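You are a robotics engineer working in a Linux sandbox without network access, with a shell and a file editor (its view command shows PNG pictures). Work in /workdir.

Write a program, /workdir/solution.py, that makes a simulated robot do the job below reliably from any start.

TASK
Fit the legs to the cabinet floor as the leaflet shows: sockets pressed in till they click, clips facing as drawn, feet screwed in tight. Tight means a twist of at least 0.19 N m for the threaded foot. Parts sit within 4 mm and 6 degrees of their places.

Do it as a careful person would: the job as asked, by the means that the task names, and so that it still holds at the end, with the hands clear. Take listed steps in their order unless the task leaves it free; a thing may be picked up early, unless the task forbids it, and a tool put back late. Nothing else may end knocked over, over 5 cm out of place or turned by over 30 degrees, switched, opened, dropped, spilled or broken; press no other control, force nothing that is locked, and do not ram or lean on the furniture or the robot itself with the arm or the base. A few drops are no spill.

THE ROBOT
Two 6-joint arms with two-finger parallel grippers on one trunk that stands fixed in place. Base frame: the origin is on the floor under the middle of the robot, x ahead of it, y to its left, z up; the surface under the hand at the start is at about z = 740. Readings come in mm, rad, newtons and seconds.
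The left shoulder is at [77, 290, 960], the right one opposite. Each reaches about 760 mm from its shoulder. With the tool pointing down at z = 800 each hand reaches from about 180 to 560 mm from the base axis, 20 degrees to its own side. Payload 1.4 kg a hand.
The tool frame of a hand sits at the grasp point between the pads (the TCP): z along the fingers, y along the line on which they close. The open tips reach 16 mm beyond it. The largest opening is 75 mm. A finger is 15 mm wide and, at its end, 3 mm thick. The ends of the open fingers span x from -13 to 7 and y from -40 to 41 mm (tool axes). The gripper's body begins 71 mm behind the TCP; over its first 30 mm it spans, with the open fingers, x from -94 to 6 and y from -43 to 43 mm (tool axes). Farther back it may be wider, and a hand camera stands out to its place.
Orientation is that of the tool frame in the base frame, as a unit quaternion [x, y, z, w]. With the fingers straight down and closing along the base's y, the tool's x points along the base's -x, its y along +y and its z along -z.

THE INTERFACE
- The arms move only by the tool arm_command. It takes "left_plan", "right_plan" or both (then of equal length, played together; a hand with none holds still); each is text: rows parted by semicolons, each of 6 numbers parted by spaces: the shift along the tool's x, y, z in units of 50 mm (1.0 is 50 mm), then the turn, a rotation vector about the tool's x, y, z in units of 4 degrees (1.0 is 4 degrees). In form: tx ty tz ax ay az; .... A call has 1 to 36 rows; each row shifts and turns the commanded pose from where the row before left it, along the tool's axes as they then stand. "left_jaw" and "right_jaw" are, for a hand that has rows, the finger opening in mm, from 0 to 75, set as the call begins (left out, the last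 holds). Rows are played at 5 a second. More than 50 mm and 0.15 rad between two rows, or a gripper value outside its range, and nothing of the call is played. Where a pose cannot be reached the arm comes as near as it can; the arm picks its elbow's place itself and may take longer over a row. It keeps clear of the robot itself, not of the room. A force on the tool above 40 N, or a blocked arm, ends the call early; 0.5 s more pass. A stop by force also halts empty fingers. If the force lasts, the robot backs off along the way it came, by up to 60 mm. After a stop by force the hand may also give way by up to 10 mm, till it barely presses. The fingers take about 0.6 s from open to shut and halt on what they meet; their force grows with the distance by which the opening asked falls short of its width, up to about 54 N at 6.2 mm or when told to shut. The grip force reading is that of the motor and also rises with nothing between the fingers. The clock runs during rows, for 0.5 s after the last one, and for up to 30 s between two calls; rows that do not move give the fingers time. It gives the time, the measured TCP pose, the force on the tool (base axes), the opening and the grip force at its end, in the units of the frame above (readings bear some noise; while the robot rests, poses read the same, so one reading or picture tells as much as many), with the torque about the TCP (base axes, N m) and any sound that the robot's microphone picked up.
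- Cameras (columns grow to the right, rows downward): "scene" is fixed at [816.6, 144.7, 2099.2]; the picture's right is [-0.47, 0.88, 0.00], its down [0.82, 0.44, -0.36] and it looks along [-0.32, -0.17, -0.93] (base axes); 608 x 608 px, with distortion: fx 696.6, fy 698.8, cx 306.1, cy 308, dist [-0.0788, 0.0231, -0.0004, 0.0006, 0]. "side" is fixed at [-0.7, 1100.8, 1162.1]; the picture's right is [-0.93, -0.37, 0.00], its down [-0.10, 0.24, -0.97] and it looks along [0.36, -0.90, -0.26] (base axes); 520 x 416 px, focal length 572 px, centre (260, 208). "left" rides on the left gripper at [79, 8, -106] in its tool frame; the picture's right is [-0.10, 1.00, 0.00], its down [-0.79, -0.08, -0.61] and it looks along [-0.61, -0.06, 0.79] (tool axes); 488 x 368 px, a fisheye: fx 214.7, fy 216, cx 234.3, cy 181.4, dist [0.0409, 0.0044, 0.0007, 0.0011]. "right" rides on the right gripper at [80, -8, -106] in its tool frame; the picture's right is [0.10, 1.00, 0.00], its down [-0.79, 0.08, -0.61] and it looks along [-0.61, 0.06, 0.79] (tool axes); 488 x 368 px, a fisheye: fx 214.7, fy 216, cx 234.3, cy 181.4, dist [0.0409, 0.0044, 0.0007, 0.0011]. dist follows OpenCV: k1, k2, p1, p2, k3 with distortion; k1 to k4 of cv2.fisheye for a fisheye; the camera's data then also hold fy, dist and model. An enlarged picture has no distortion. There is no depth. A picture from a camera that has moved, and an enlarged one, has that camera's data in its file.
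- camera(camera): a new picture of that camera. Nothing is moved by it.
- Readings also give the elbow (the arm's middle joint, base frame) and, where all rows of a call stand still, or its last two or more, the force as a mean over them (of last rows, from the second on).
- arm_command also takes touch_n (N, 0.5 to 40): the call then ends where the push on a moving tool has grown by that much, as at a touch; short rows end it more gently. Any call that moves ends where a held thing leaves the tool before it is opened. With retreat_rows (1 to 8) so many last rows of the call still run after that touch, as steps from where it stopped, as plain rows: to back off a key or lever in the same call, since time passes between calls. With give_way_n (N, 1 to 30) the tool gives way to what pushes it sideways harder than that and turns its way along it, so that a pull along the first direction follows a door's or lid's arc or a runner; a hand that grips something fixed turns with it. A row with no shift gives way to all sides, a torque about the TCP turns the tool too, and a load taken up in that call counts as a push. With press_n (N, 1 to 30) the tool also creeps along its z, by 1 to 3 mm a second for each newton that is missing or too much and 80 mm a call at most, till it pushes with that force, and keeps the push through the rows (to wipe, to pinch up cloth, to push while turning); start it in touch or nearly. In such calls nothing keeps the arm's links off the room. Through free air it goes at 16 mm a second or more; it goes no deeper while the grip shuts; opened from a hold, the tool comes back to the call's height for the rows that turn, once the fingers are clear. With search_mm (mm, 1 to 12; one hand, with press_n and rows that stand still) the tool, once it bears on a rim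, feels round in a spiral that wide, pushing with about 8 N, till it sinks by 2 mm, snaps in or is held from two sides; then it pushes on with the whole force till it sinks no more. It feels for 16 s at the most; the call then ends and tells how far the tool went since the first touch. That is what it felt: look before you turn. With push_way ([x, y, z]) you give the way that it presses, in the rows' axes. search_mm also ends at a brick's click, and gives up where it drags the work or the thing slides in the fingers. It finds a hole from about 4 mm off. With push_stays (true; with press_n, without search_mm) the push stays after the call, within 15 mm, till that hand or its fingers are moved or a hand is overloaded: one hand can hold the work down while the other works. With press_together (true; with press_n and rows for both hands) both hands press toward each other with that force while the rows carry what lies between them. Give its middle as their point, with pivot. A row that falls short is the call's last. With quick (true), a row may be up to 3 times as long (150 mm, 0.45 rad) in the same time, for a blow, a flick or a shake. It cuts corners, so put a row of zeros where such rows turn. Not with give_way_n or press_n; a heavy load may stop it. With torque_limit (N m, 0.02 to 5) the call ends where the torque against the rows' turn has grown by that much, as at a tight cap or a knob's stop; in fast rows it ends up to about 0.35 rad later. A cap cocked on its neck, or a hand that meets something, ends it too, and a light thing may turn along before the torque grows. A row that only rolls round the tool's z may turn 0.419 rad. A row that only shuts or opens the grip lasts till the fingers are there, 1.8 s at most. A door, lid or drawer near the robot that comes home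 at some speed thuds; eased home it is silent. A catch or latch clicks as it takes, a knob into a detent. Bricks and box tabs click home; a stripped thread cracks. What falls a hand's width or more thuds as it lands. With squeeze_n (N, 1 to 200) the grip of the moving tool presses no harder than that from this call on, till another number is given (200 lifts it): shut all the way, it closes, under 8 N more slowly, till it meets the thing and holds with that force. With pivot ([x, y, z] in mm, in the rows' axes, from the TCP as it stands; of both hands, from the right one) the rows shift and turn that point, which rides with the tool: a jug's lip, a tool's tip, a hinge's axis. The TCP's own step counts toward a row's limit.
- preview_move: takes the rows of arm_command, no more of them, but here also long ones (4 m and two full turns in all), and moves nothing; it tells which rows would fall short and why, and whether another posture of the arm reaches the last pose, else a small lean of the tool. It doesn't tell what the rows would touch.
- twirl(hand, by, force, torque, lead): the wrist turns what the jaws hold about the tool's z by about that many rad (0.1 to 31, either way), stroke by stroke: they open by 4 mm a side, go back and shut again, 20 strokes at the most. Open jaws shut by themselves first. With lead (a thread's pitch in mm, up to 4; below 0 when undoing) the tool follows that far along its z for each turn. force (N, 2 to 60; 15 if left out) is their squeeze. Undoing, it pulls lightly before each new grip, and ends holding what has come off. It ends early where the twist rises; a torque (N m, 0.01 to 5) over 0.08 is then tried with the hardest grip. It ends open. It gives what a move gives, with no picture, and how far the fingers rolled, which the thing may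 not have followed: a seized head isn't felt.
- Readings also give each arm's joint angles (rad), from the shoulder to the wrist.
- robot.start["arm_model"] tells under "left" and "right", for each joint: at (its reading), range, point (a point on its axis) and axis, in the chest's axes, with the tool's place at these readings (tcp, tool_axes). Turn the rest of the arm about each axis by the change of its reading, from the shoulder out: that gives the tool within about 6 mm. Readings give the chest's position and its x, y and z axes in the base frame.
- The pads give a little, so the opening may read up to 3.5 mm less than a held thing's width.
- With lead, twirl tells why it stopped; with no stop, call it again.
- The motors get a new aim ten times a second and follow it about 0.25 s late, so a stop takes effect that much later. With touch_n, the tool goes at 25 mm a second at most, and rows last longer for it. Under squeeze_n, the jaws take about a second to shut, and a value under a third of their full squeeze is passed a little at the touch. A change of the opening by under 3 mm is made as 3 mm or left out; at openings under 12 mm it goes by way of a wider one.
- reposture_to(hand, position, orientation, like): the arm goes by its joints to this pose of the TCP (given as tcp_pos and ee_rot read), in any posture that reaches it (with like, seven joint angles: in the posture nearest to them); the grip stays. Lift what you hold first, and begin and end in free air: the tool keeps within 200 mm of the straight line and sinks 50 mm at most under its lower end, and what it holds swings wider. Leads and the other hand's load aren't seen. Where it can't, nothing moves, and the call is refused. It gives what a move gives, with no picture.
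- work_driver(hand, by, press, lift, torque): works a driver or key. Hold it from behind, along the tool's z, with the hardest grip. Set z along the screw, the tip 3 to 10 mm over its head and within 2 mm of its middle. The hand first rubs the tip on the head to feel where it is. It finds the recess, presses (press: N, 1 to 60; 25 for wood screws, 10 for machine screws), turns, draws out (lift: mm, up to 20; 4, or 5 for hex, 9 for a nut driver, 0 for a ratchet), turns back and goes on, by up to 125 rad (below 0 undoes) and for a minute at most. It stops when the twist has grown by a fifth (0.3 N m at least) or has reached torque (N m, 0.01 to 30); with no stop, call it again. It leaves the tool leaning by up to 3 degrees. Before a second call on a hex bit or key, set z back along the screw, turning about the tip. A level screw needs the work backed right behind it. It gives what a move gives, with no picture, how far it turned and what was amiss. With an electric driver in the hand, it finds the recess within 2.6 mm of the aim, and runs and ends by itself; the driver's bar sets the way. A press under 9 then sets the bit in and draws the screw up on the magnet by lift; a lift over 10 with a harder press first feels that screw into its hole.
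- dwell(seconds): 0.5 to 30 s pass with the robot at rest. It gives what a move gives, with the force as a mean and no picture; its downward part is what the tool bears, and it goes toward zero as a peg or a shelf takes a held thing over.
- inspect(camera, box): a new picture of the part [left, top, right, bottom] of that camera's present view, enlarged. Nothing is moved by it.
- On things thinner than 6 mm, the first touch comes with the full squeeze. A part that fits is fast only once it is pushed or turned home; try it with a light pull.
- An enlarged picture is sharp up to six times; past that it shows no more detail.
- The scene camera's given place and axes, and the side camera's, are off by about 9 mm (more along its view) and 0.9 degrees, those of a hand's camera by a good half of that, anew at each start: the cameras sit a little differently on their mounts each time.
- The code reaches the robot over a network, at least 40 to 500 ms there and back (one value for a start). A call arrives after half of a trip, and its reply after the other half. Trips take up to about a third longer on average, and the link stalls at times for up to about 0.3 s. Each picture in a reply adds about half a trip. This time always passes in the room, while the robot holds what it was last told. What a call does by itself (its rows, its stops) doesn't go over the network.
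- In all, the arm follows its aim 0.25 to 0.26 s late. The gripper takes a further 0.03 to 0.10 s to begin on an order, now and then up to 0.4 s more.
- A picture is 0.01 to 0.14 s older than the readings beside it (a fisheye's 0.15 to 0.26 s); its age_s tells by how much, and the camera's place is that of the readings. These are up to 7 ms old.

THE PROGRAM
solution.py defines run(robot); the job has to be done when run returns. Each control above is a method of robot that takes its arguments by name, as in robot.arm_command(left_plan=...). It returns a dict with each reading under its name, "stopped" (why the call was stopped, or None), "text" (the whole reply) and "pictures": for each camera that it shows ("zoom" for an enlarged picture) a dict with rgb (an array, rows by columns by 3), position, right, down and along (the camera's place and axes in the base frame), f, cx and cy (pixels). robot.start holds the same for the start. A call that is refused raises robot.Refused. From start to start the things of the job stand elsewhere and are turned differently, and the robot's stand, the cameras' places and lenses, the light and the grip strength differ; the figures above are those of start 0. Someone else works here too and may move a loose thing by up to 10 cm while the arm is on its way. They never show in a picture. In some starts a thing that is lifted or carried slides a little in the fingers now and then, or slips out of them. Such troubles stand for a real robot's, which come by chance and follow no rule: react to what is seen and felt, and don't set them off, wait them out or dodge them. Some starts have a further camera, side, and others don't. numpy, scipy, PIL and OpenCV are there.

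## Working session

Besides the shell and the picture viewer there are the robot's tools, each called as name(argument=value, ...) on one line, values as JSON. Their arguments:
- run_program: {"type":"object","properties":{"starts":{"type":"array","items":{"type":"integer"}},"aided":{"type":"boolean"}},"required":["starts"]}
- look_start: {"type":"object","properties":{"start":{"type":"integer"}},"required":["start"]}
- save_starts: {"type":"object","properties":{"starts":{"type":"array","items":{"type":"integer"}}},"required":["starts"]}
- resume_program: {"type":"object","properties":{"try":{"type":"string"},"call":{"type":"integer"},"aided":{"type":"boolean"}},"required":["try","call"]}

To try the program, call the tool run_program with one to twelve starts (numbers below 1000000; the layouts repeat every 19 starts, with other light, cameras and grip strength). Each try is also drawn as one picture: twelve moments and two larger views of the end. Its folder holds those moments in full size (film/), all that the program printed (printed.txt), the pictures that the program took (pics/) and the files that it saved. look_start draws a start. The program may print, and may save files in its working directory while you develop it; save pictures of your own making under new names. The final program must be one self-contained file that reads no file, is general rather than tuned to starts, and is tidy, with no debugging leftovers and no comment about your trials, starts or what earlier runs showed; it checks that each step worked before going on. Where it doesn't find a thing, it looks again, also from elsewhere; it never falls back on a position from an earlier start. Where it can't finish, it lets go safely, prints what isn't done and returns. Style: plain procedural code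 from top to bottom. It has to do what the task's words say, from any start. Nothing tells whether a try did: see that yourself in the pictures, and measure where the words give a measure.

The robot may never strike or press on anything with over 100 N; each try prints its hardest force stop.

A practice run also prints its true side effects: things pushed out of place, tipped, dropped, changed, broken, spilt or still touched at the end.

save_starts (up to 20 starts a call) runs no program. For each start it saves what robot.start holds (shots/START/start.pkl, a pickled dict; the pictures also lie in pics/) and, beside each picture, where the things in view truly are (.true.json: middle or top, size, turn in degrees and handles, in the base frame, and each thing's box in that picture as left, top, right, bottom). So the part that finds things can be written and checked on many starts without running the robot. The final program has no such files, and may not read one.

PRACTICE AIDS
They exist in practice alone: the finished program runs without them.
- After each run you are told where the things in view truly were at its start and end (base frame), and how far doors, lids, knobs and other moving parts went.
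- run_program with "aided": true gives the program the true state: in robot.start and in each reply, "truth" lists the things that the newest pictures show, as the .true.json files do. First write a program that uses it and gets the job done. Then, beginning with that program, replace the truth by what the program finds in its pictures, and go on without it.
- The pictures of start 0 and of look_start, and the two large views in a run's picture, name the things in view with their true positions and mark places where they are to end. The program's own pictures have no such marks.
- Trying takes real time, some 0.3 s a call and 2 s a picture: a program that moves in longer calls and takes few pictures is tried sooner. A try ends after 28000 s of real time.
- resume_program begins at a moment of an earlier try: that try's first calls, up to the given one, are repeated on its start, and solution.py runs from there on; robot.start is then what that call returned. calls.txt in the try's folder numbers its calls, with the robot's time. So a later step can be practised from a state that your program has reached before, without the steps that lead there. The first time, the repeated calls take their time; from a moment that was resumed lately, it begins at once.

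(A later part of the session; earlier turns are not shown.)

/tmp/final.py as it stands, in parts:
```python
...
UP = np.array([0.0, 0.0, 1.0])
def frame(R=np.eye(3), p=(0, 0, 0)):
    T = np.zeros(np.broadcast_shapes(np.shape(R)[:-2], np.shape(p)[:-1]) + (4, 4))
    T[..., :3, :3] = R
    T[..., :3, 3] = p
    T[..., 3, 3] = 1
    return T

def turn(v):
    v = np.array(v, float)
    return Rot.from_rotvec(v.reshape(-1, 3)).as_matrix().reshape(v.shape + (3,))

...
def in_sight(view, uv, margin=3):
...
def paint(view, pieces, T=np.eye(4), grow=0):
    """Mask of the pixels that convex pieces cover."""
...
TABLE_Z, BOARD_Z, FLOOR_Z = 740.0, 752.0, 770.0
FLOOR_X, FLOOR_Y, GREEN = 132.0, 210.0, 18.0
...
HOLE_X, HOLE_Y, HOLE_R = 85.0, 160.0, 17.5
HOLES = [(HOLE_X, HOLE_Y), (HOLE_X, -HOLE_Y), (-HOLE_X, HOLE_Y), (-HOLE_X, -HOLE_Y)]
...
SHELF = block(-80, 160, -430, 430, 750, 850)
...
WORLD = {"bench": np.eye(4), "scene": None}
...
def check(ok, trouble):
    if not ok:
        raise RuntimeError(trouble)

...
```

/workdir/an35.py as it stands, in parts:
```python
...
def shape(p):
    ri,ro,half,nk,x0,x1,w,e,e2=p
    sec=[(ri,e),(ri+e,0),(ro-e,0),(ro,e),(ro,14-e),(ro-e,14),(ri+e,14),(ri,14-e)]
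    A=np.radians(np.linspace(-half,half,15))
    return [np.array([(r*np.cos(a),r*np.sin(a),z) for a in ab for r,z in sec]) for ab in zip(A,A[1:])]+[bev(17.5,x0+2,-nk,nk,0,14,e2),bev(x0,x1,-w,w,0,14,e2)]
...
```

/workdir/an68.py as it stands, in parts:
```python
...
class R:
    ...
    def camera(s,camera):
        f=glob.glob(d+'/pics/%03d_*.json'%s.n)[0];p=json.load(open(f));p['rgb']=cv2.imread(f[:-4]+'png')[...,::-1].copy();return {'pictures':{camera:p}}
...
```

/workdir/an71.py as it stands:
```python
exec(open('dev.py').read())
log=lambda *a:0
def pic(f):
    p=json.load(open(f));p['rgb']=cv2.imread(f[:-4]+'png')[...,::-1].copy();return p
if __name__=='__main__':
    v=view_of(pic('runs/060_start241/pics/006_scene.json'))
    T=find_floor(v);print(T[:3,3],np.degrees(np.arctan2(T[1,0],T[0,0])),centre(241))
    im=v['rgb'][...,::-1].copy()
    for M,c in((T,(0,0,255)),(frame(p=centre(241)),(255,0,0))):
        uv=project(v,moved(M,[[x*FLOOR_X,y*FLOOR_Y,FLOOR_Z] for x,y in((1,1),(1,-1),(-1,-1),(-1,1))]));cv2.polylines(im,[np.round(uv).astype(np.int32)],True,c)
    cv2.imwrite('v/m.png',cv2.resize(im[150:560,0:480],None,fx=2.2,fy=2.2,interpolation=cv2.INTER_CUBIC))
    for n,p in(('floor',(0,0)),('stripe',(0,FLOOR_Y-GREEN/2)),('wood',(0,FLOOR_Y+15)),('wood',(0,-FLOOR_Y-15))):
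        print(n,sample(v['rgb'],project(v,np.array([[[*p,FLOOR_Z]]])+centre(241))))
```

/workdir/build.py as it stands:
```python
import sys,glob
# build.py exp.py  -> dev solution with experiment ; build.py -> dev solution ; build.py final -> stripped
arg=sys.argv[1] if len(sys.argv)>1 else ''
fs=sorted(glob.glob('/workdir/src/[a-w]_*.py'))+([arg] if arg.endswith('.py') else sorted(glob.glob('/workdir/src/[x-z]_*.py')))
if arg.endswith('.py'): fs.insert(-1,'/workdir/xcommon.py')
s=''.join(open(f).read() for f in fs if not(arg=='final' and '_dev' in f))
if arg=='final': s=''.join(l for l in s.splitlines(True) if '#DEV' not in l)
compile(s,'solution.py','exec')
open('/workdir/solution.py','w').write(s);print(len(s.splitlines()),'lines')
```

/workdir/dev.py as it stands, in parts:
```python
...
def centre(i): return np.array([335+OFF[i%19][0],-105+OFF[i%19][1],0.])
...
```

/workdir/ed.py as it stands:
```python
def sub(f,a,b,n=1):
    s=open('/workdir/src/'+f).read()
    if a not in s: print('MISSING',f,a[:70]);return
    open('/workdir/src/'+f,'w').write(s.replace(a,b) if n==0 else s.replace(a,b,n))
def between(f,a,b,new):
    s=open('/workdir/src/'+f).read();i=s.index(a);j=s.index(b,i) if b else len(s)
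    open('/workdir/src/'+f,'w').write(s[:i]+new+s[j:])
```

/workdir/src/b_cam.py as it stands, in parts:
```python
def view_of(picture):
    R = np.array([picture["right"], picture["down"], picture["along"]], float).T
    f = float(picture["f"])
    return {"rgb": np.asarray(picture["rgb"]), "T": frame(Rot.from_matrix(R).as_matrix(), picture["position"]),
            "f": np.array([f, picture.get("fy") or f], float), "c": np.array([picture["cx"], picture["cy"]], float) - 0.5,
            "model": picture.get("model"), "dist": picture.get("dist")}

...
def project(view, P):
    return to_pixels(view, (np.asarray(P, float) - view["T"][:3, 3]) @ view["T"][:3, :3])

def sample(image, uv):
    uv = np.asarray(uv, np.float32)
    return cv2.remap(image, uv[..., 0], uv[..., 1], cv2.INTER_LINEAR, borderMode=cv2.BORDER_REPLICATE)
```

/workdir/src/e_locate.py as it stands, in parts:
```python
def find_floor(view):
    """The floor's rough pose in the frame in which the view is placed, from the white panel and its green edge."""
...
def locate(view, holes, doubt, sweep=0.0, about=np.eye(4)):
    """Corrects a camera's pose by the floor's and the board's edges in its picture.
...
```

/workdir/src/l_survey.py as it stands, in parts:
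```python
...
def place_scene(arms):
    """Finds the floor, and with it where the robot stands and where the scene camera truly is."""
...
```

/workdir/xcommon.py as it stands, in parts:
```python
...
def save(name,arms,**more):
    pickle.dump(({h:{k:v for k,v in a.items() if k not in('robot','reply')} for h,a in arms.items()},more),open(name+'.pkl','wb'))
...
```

View /workdir/v/m.png

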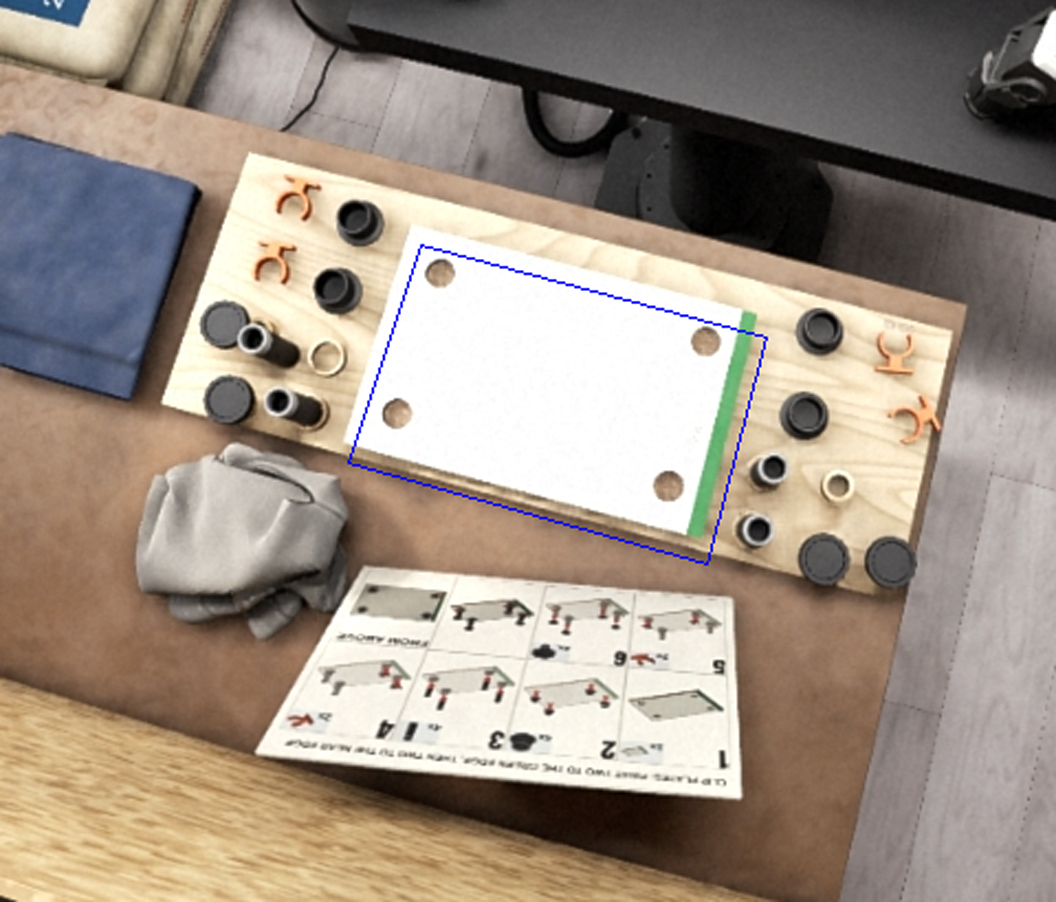

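```bash
cd /workdir && cat > an72.py <<'EOF'
exec(open('an71.py').read().split("if __name__")[0])
import re
fs={}
for d in sorted(glob.glob('runs/*_start*'))+sorted(glob.glob('shots/*')):
    n=int(re.findall(r'\d+',d)[-1]);g=sorted(glob.glob(d+'/pics/00[0-9]_scene.json'))
    if g and (n not in fs or len(g)>1): fs[n]=g[min(1,len(g)-1)]
def terms(view):
    step = 4.0
    x, y = np.meshgrid(np.arange(-300, 900, step), np.arange(-650, 650, step), indexing="ij")
    rgb = np.log(sample(view["rgb"], project(view, np.dstack([x, y, np.full(x.shape, FLOOR_Z)]))).astype(np.float32) + 40)
    white, green = rgb[..., 2], np.clip(rgb[..., 1] - rgb[..., 0], -0.1, 0.3)
    u, v = np.meshgrid(*[step * np.arange(-70, 71)] * 2, indexing="ij")
    out_=[]
    mean=lambda im,m:cv2.filter2D(im,-1,m/m.sum())
    for yaw in np.radians(np.arange(-30, 31, 1.5)):
        a, b = np.abs(u * np.cos(yaw) + v * np.sin(yaw)), v * np.cos(yaw) - u * np.sin(yaw)
        out = np.maximum(a - FLOOR_X, np.maximum(b - FLOOR_Y + GREEN, -b - FLOOR_Y))
        inside, outside = (out < 0) & (out > -16), (out > 0) & (out < 16)
        stripe = (a < FLOOR_X) & (b > FLOOR_Y - GREEN) & (b < FLOOR_Y)
        r=np.hypot(a-HOLE_X,np.abs(b)-HOLE_Y);holes=r<HOLE_R-3;face=(out<0)&(r>HOLE_R+5)
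        W=mean(white,face)
        out_.append([mean(white,inside)-mean(white,outside),mean(green,stripe)-mean(green,inside),W-mean(white,holes),np.sqrt(np.maximum(mean(white**2,face)-W**2,0))])
    return x,y,np.array(out_)
R=[]
for n,f in fs.items():
    v=view_of(pic(f))
    if v['rgb'].shape[0]!=608: continue
    x,y,t=terms(v);c=centre(n);near=np.hypot(x-c[0],y-c[1])<70
    row=[n]
    for w in ((1,1,0,0),(1,1,0,1),(1,2,0,1),(1,2,.5,1),(1,2,.5,2),(1,3,.3,2)):
        m=(w[0]*t[:,0]+w[1]*t[:,1]+w[2]*t[:,2]-w[3]*t[:,3]).max(0);row.append(m[near].max()-m[~near].max())
    R.append(row)
R=np.array(R);print(len(R));print(R[np.argsort(R[:,1])[:12]]);print(R[:,1:].min(0),np.median(R[:,1:],0))
EOF
time python3 an72.py
```

```text
117
[[241.    -0.13  -0.08   0.23   0.54   0.6    0.71]
 [ 23.    -0.01   0.06   0.1   -0.    -0.02  -0.04]
 [ 25.    -0.01   0.08   0.32   0.65   0.79   0.73]
 [130.     0.04   0.19   0.26   0.55   0.72   0.67]
 [227.     0.06   0.26   0.55   0.84   1.04   1.21]
 [119.     0.07   0.36   0.6    0.87   1.1    1.14]
 [ 37.     0.09   0.06   0.24   0.36   0.22   0.3 ]
 [235.     0.1    0.29   0.35   0.67   0.87   0.8 ]
 [ 36.     0.11   0.06   0.21   0.58   0.3    0.31]
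 [ 43.     0.11   0.32   0.38   0.7    0.9    0.82]
 [210.     0.12   0.33   0.62   0.9    1.11   1.26]
 [ 34.     0.13   0.16   0.25   0.59   0.4    0.32]]
[-0.13 -0.08  0.1  -0.   -0.02 -0.04] [0.33 0.51 0.63 0.94 1.15 1.1 ]
real	2m28.413s
user	2m22.729s
sys	0m5.092s
```

```bash
cd /workdir && python3 - <<'EOF'
from ed import *
between('e_locate.py','def find_floor','def locate','''def find_floor(view):
    """The floor's rough pose in the frame in which the view is placed, from its even white, its holes and its green edge."""
    step = 4.0
    x, y = np.meshgrid(np.arange(-300, 900, step), np.arange(-650, 650, step), indexing="ij")
    rgb = np.log(sample(view["rgb"], project(view, np.dstack([x, y, np.full(x.shape, FLOOR_Z)]))).astype(np.float32) + 40)
    white, green = rgb[..., 2], np.clip(rgb[..., 1] - rgb[..., 0], -0.1, 0.3)
    u, v = np.meshgrid(*[step * np.arange(-70, 71)] * 2, indexing="ij")
    mean = lambda image, region: cv2.filter2D(image, -1, region / region.sum())
    best = (-np.inf,)
    for yaw in np.radians(np.arange(-30, 31, 1.5)):
        a, b = np.abs(u * np.cos(yaw) + v * np.sin(yaw)), v * np.cos(yaw) - u * np.sin(yaw)
        out, r = np.maximum(a - FLOOR_X, np.maximum(b - FLOOR_Y + GREEN, -b - FLOOR_Y)), np.hypot(a - HOLE_X, np.abs(b) - HOLE_Y)
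        inside, outside, face = (out < 0) & (out > -16), (out > 0) & (out < 16), (out < 0) & (r > HOLE_R + 5)
        stripe, level = (a < FLOOR_X) & (b > FLOOR_Y - GREEN) & (b < FLOOR_Y), mean(white, face)
        merit = (mean(white, inside) - mean(white, outside) + 2 * (mean(green, stripe) - mean(green, inside))
                 + 0.5 * (level - mean(white, r < HOLE_R - 3)) - np.abs(mean(white ** 2, face) - level ** 2) ** 0.5)
        i = merit.argmax()
        best = max(best, (merit.flat[i], yaw, x.flat[i], y.flat[i]))
    return frame(turn(best[1] * UP), [best[2], best[3], 0])

''')
EOF
cat > an73.py <<'EOF'
exec(open('an72.py').read().split("def terms")[0])
R=[]
for n,f in fs.items():
    if not f.startswith('runs') or n<38: continue
    p=pic(f);scene=view_of(p)
    if scene['rgb'].shape[0]!=608: continue
    t=time.time();F=find_floor(scene);t=time.time()-t;stand=np.linalg.inv(F);scene.update(T=stand@scene['T']);scene['hidden']=paint(scene,[SHELF],stand,6)
    m,s,_=locate(scene,HOLES,np.r_[[10]*3,[0.016]*3],0.03)
    row=[n,m,s,m/s,np.linalg.norm(F[:3,3]-centre(n)),t]
    if n>140:
      for cam in('left','right','side'):
        g=os.path.dirname(f)+'/000_%s.json'%cam
        row.append(np.linalg.norm(find_floor(view_of(pic(g)))[:3,3]-centre(n)) if os.path.exists(g) else -1)
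      print(np.array(row).round(2))
    R.append(row[:6])
R=np.array(R);print(R[np.argsort(R[:,3])[:6]],R[:,4].max())
EOF
time python3 an73.py
```

```text
[145.   774.   786.     0.98  31.14   1.14   3.16  58.46  41.11]
[146.   743.   786.     0.95  20.25   1.11 157.54 634.27   1.41]
[147.   643.   655.     0.98  17.03   1.11  12.08  67.78   3.16]
[149.   775.   786.     0.99  27.46   1.13   7.62  68.31   5.1 ]
[150.   760.   786.     0.97   9.49   1.1    5.1    9.9    4.24]
[151.   621.   632.     0.98  24.21   1.16   9.06  31.78  15.03]
[152.   703.   786.     0.89  24.21   1.16  61.98  59.62   4.24]
[154.   679.   786.     0.86   5.1    1.1   19.65  11.05   7.07]
[156.   680.   786.     0.87  11.05   1.01  17.72  17.03   1.41]
[159.   682.   786.     0.87  19.65   1.05  27.02  62.24   9.49]
[163.   710.   786.     0.9   17.03   1.19   7.07  48.85   9.06]
[164.   683.   786.     0.87   5.83   1.15  19.24  57.01  11.4 ]
[165.   771.   786.     0.98  22.67   1.14  25.02 626.23  14.21]
[168.   740.   786.     0.94  11.4    1.14 129.31  84.77  18.6 ]
[170.   521.   632.     0.82   5.83   1.14  15.81  37.12   5.83]
[187.   770.   786.     0.98  23.02   1.18   5.1   55.23  15.56]
[171.   773.   786.     0.98   7.62   1.15  13.04  45.28   7.07]
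[173.   769.   786.     0.98   5.83   1.17  27.02  25.5   11.4 ]
[176.   753.   786.     0.96  16.55   1.19  25.5   10.3   10.3 ]
[177.   669.   786.     0.85   9.06   1.18  35.36  46.07  31.02]
[178.   769.   786.     0.98  17.26   1.17  19.24  69.53   5.1 ]
[179.   783.   786.     1.    31.78   1.15  16.55  16.55  21.4 ]
[180.   749.   786.     0.95  20.25   1.15  12.08  23.54   7.62]
[181.   715.   786.     0.91  27.02   1.19  25.5   90.79   3.16]
[182.   662.   786.     0.84  15.81   1.17  31.4   69.07   9.49]
[186.   613.   641.     0.96  41.3    1.16  39.32  15.03  17.03]
[210.   623.   651.     0.96   5.1    1.16   7.07  75.01   5.1 ]
[212.   643.   656.     0.98   5.1    1.15   8.6   27.31   3.16]
[213.   775.   786.     0.99  13.04   1.18  17.26  22.85  24.04]
[216.   681.   786.     0.87   3.16   1.15  32.65  66.29  34.44]
[218.   773.   786.     0.98  15.3    1.14   7.62  19.24   8.6 ]
[221.   770.   786.     0.98   8.6    1.16   5.83  37.34  31.14]
[222.   774.   786.     0.98  30.23   1.18  18.38 637.51   7.07]
[225.   744.   786.     0.95  17.72   1.21  74.95  71.06   5.83]
[226.   745.   786.     0.95  55.44   1.22  18.38  14.76  12.08]
[227.   613.   634.     0.97   9.9    1.19  15.81  24.7    9.49]
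[229.   775.   786.     0.99  25.5    1.18  10.3   45.1   25.5 ]
[231.   560.   648.     0.86  15.03   1.17   3.16  22.14   5.1 ]
[232.   691.   786.     0.88  16.55   1.18  12.08  21.02  15.81]
[235.   767.   786.     0.98   9.49   1.18  23.19  64.51  17.49]
[238.   773.   786.     0.98  39.01   1.15  25.81 101.6   13.34]
[240.   687.   786.     0.87  10.3    1.15   9.49  37.34   7.07]
[241.   768.   786.     0.98  27.02   1.12  50.54  76.54   5.1 ]
[244.   675.   786.     0.86   9.49   1.11 117.72  51.48   4.24]
[245.   766.   786.     0.97  19.85   1.12   4.24  36.69  31.02]
[246.   469.   586.     0.8   24.7    1.12  21.4   41.11  62.18]
[[246.   469.   586.     0.8   24.7    1.12]
 [132.   516.   633.     0.82  11.05   1.17]
 [ 75.   516.   633.     0.82   5.83   1.2 ]
 [170.   521.   632.     0.82   5.83   1.14]
 [ 51.   661.   786.     0.84  29.15   1.18]
 [182.   662.   786.     0.84  15.81   1.17]] 55.44366510251645
real	4m53.206s
user	4m52.511s
sys	0m1.596s
```

```bash
cd /workdir && python3 - <<'EOF'
from ed import *
between('l_survey.py','def place_scene','    WORLD["scene"] = scene','''def place_scene(arms):
    """Finds the floor, and with it where the robot stands and where the scene camera truly is. Any camera may give the lead."""
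    robot = arms[0]["robot"]
    picture = robot.camera(camera="scene")["pictures"]["scene"]
    for lead in (picture, *robot.start["pictures"].values()):
        stand, scene = np.linalg.inv(find_floor(view_of(lead))), view_of(picture)
        scene.update(given=scene["T"], T=stand @ scene["T"])
        scene["hidden"] = paint(scene, [SHELF], stand, 6)
        matched, seen, _ = locate(scene, HOLES, np.r_[[10] * 3, [0.016] * 3], 0.03)
        log("scene", matched, seen)  #DEV
        found = matched > max(100, 0.55 * seen)
        if found:
            break
    check(found, "the floor isn't found")
''')
EOF
sed -n 33,52p src/l_survey.py
```

```text
            return place(x)
    return np.eye(4)

def place_scene(arms):
    """Finds the floor, and with it where the robot stands and where the scene camera truly is. Any camera may give the lead."""
    robot = arms[0]["robot"]
    picture = robot.camera(camera="scene")["pictures"]["scene"]
    for lead in (picture, *robot.start["pictures"].values()):
        stand, scene = np.linalg.inv(find_floor(view_of(lead))), view_of(picture)
        scene.update(given=scene["T"], T=stand @ scene["T"])
        scene["hidden"] = paint(scene, [SHELF], stand, 6)
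        matched, seen, _ = locate(scene, HOLES, np.r_[[10] * 3, [0.016] * 3], 0.03)
        log("scene", matched, seen)  #DEV
        found = matched > max(100, 0.55 * seen)
        if found:
            break
    check(found, "the floor isn't found")
    WORLD["scene"] = scene
    for arm in arms:
        arm["stand"] = stand
```

save_starts(starts=[300,301,302,303,304,305,306,307,308,309,310,311,312,313,314,315,316,317,318,319])

```text
shots/300: start.pkl, pics/000_scene.true.json, pics/000_right.true.json, pics/000_left.true.json, pics/000_side.true.json
shots/301: start.pkl, pics/000_scene.true.json, pics/000_right.true.json, pics/000_left.true.json, pics/000_side.true.json
shots/302: start.pkl, pics/000_scene.true.json, pics/000_right.true.json, pics/000_left.true.json, pics/000_side.true.json
shots/303: start.pkl, pics/000_scene.true.json, pics/000_right.true.json, pics/000_left.true.json, pics/000_side.true.json
shots/304: start.pkl, pics/000_scene.true.json, pics/000_right.true.json, pics/000_left.true.json, pics/000_side.true.json
shots/305: start.pkl, pics/000_scene.true.json, pics/000_right.true.json, pics/000_left.true.json, pics/000_side.true.json
shots/306: start.pkl, pics/000_scene.true.json, pics/000_right.true.json, pics/000_left.true.json, pics/000_side.true.json
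shots/307: start.pkl, pics/000_scene.true.json, pics/000_right.true.json, pics/000_left.true.json, pics/000_side.true.json
shots/308: start.pkl, pics/000_scene.true.json, pics/000_right.true.json, pics/000_left.true.json, pics/000_side.true.json
shots/309: start.pkl, pics/000_scene.true.json, pics/000_right.true.json, pics/000_left.true.json, pics/000_side.true.json
shots/310: start.pkl, pics/000_scene.true.json, pics/000_right.true.json, pics/000_left.true.json, pics/000_side.true.json
shots/311: start.pkl, pics/000_scene.true.json, pics/000_right.true.json, pics/000_left.true.json, pics/000_side.true.json
shots/312: start.pkl, pics/000_scene.true.json, pics/000_right.true.json, pics/000_left.true.json, pics/000_side.true.json
shots/313: start.pkl, pics/000_scene.true.json, pics/000_right.true.json, pics/000_left.true.json, pics/000_side.true.json
shots/314: start.pkl, pics/000_scene.true.json, pics/000_right.true.json, pics/000_left.true.json, pics/000_side.true.json
shots/315: start.pkl, pics/000_scene.true.json, pics/000_right.true.json, pics/000_left.true.json, pics/000_side.true.json
shots/316: start.pkl, pics/000_scene.true.json, pics/000_right.true.json, pics/000_left.true.json, pics/000_side.true.json
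shots/317: start.pkl, pics/000_scene.true.json, pics/000_right.true.json, pics/000_left.true.json, pics/000_side.true.json
shots/318: start.pkl, pics/000_scene.true.json, pics/000_right.true.json, pics/000_left.true.json, pics/000_side.true.json
shots/319: start.pkl, pics/000_scene.true.json, pics/000_right.true.json, pics/000_left.true.json, pics/000_side.true.json
```

save_starts(starts=[320,321,322,323,324,325,326,327,328,329,330,331,332,333,334,335,336,337,338,339])

```text
shots/320: start.pkl, pics/000_scene.true.json, pics/000_right.true.json, pics/000_left.true.json, pics/000_side.true.json
shots/321: start.pkl, pics/000_scene.true.json, pics/000_right.true.json, pics/000_left.true.json, pics/000_side.true.json
shots/322: start.pkl, pics/000_scene.true.json, pics/000_right.true.json, pics/000_left.true.json, pics/000_side.true.json
shots/323: start.pkl, pics/000_scene.true.json, pics/000_right.true.json, pics/000_left.true.json, pics/000_side.true.json
shots/324: start.pkl, pics/000_scene.true.json, pics/000_right.true.json, pics/000_left.true.json, pics/000_side.true.json
shots/325: start.pkl, pics/000_scene.true.json, pics/000_right.true.json, pics/000_left.true.json, pics/000_side.true.json
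shots/326: start.pkl, pics/000_scene.true.json, pics/000_right.true.json, pics/000_left.true.json, pics/000_side.true.json
shots/327: start.pkl, pics/000_scene.true.json, pics/000_right.true.json, pics/000_left.true.json, pics/000_side.true.json
shots/328: start.pkl, pics/000_scene.true.json, pics/000_right.true.json, pics/000_left.true.json, pics/000_side.true.json
shots/329: start.pkl, pics/000_scene.true.json, pics/000_right.true.json, pics/000_left.true.json, pics/000_side.true.json
shots/330: start.pkl, pics/000_scene.true.json, pics/000_right.true.json, pics/000_left.true.json, pics/000_side.true.json
shots/331: start.pkl, pics/000_scene.true.json, pics/000_right.true.json, pics/000_left.true.json, pics/000_side.true.json
shots/332: start.pkl, pics/000_scene.true.json, pics/000_right.true.json, pics/000_left.true.json, pics/000_side.true.json
shots/333: start.pkl, pics/000_scene.true.json, pics/000_right.true.json, pics/000_left.true.json, pics/000_side.true.json
shots/334: start.pkl, pics/000_scene.true.json, pics/000_right.true.json, pics/000_left.true.json, pics/000_side.true.json
shots/335: start.pkl, pics/000_scene.true.json, pics/000_right.true.json, pics/000_left.true.json, pics/000_side.true.json
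shots/336: start.pkl, pics/000_scene.true.json, pics/000_right.true.json, pics/000_left.true.json, pics/000_side.true.json
shots/337: start.pkl, pics/000_scene.true.json, pics/000_right.true.json, pics/000_left.true.json, pics/000_side.true.json
shots/338: start.pkl, pics/000_scene.true.json, pics/000_right.true.json, pics/000_left.true.json, pics/000_side.true.json
shots/339: start.pkl, pics/000_scene.true.json, pics/000_right.true.json, pics/000_left.true.json, pics/000_side.true.json
```

save_starts(starts=[340,341,342,343,344,345,346,347,348,349,350,351,352,353,354,355,356,357,358,359])

```text
shots/340: start.pkl, pics/000_scene.true.json, pics/000_right.true.json, pics/000_left.true.json, pics/000_side.true.json
shots/341: start.pkl, pics/000_scene.true.json, pics/000_right.true.json, pics/000_left.true.json, pics/000_side.true.json
shots/342: start.pkl, pics/000_scene.true.json, pics/000_right.true.json, pics/000_left.true.json, pics/000_side.true.json
shots/343: start.pkl, pics/000_scene.true.json, pics/000_right.true.json, pics/000_left.true.json, pics/000_side.true.json
shots/344: start.pkl, pics/000_scene.true.json, pics/000_right.true.json, pics/000_left.true.json, pics/000_side.true.json
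shots/345: start.pkl, pics/000_scene.true.json, pics/000_right.true.json, pics/000_left.true.json, pics/000_side.true.json
shots/346: start.pkl, pics/000_scene.true.json, pics/000_right.true.json, pics/000_left.true.json, pics/000_side.true.json
shots/347: start.pkl, pics/000_scene.true.json, pics/000_right.true.json, pics/000_left.true.json, pics/000_side.true.json
shots/348: start.pkl, pics/000_scene.true.json, pics/000_right.true.json, pics/000_left.true.json, pics/000_side.true.json
shots/349: start.pkl, pics/000_scene.true.json, pics/000_right.true.json, pics/000_left.true.json, pics/000_side.true.json
shots/350: start.pkl, pics/000_scene.true.json, pics/000_right.true.json, pics/000_left.true.json, pics/000_side.true.json
shots/351: start.pkl, pics/000_scene.true.json, pics/000_right.true.json, pics/000_left.true.json, pics/000_side.true.json
shots/352: start.pkl, pics/000_scene.true.json, pics/000_right.true.json, pics/000_left.true.json, pics/000_side.true.json
shots/353: start.pkl, pics/000_scene.true.json, pics/000_right.true.json, pics/000_left.true.json, pics/000_side.true.json
shots/354: start.pkl, pics/000_scene.true.json, pics/000_right.true.json, pics/000_left.true.json, pics/000_side.true.json
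shots/355: start.pkl, pics/000_scene.true.json, pics/000_right.true.json, pics/000_left.true.json, pics/000_side.true.json
shots/356: start.pkl, pics/000_scene.true.json, pics/000_right.true.json, pics/000_left.true.json, pics/000_side.true.json
shots/357: start.pkl, pics/000_scene.true.json, pics/000_right.true.json, pics/000_left.true.json, pics/000_side.true.json
shots/358: start.pkl, pics/000_scene.true.json, pics/000_right.true.json, pics/000_left.true.json, pics/000_side.true.json
shots/359: start.pkl, pics/000_scene.true.json, pics/000_right.true.json, pics/000_left.true.json, pics/000_side.true.json
```

```bash
cd /workdir && cat > an74.py <<'EOF'
exec(open('an71.py').read().split("if __name__")[0])
import re
D={int(re.findall(r'\d+',d)[-1]):d for d in sorted(glob.glob('shots/3??'))+sorted(glob.glob('runs/05[489]_start*')+glob.glob('runs/060_start*'))}
R=[]
for n,d in D.items():
    row=[n]
    for cam in('scene','left','right'):
        v=view_of(pic(d+'/pics/000_%s.json'%cam))
        x,y=np.meshgrid(np.arange(-150,130,10.),np.r_[-430:-230:10.,230:430:10.])
        uv=project(v,np.dstack([x,y,0*x+BOARD_Z])+centre(n));ok=in_sight(v,uv)
        c=sample(v['rgb'],uv)[ok].astype(float)
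        c=c[c[:,0]>np.percentile(c[:,0],50)-1] if len(c)>30 else np.full((1,3),np.nan)
        g=cv2.cvtColor(v['rgb'],cv2.COLOR_RGB2GRAY).astype(np.float32)
        row+=[np.median(c[:,0]),100*np.median(c[:,2]/c[:,0]),10*np.median(np.abs(g-cv2.GaussianBlur(g,(0,0),1))[g>30])]
    R.append(row)
R=np.array(R);np.save('/tmp/light.npy',R)
old=R[:,0]<300
print('tested min',np.nanmin(R[old],0).round(),'\n       max',np.nanmax(R[old],0).round())
for k,name in enumerate(['s R','s B/R','s noise','l R','l B/R','l noise','r R','r B/R','r noise'],1):
    N=R[~old&np.isfinite(R[:,k])];o=np.argsort(N[:,k]);print(name,[(int(a),int(b)) for a,b in N[o[[0,1,2,-3,-2,-1]]][:,[0,k]]])
print(R[R[:,0]==241].round())
EOF
python3 an74.py
```

```text
tested min [134. 149.  68.   8. 114.  64.   9. 163.  65.   9.] 
       max [246. 235.  91.  18. 228.  97.  19. 254.  97.  19.]
s R [(314, 144), (315, 151), (328, 166), (351, 234), (334, 241), (356, 254)]
s B/R [(322, 64), (348, 65), (319, 65), (316, 86), (349, 87), (356, 88)]
s noise [(315, 7), (303, 7), (348, 7), (353, 17), (335, 18), (329, 18)]
l R [(332, 129), (355, 134), (301, 142), (303, 222), (346, 223), (352, 232)]
l B/R [(322, 61), (300, 64), (308, 67), (323, 83), (336, 85), (349, 86)]
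l noise [(344, 7), (341, 8), (356, 8), (337, 17), (332, 18), (345, 20)]
r R [(312, 162), (333, 171), (344, 171), (352, 240), (335, 249), (351, 251)]
r B/R [(309, 60), (322, 61), (331, 62), (349, 85), (300, 85), (310, 86)]
r noise [(306, 7), (358, 8), (333, 8), (310, 17), (356, 17), (337, 19)]
[[241. 229.  77.  15. 189.  75.  12. 219.  81.  16.]]
```

```bash
cd /workdir && rm -f STOP exp.py && python3 build.py && cat dev.json && python3 -c "exec(open('solution.py').read())"
```

```text
2071 lines
{"until":99,"tmax":5500}
```

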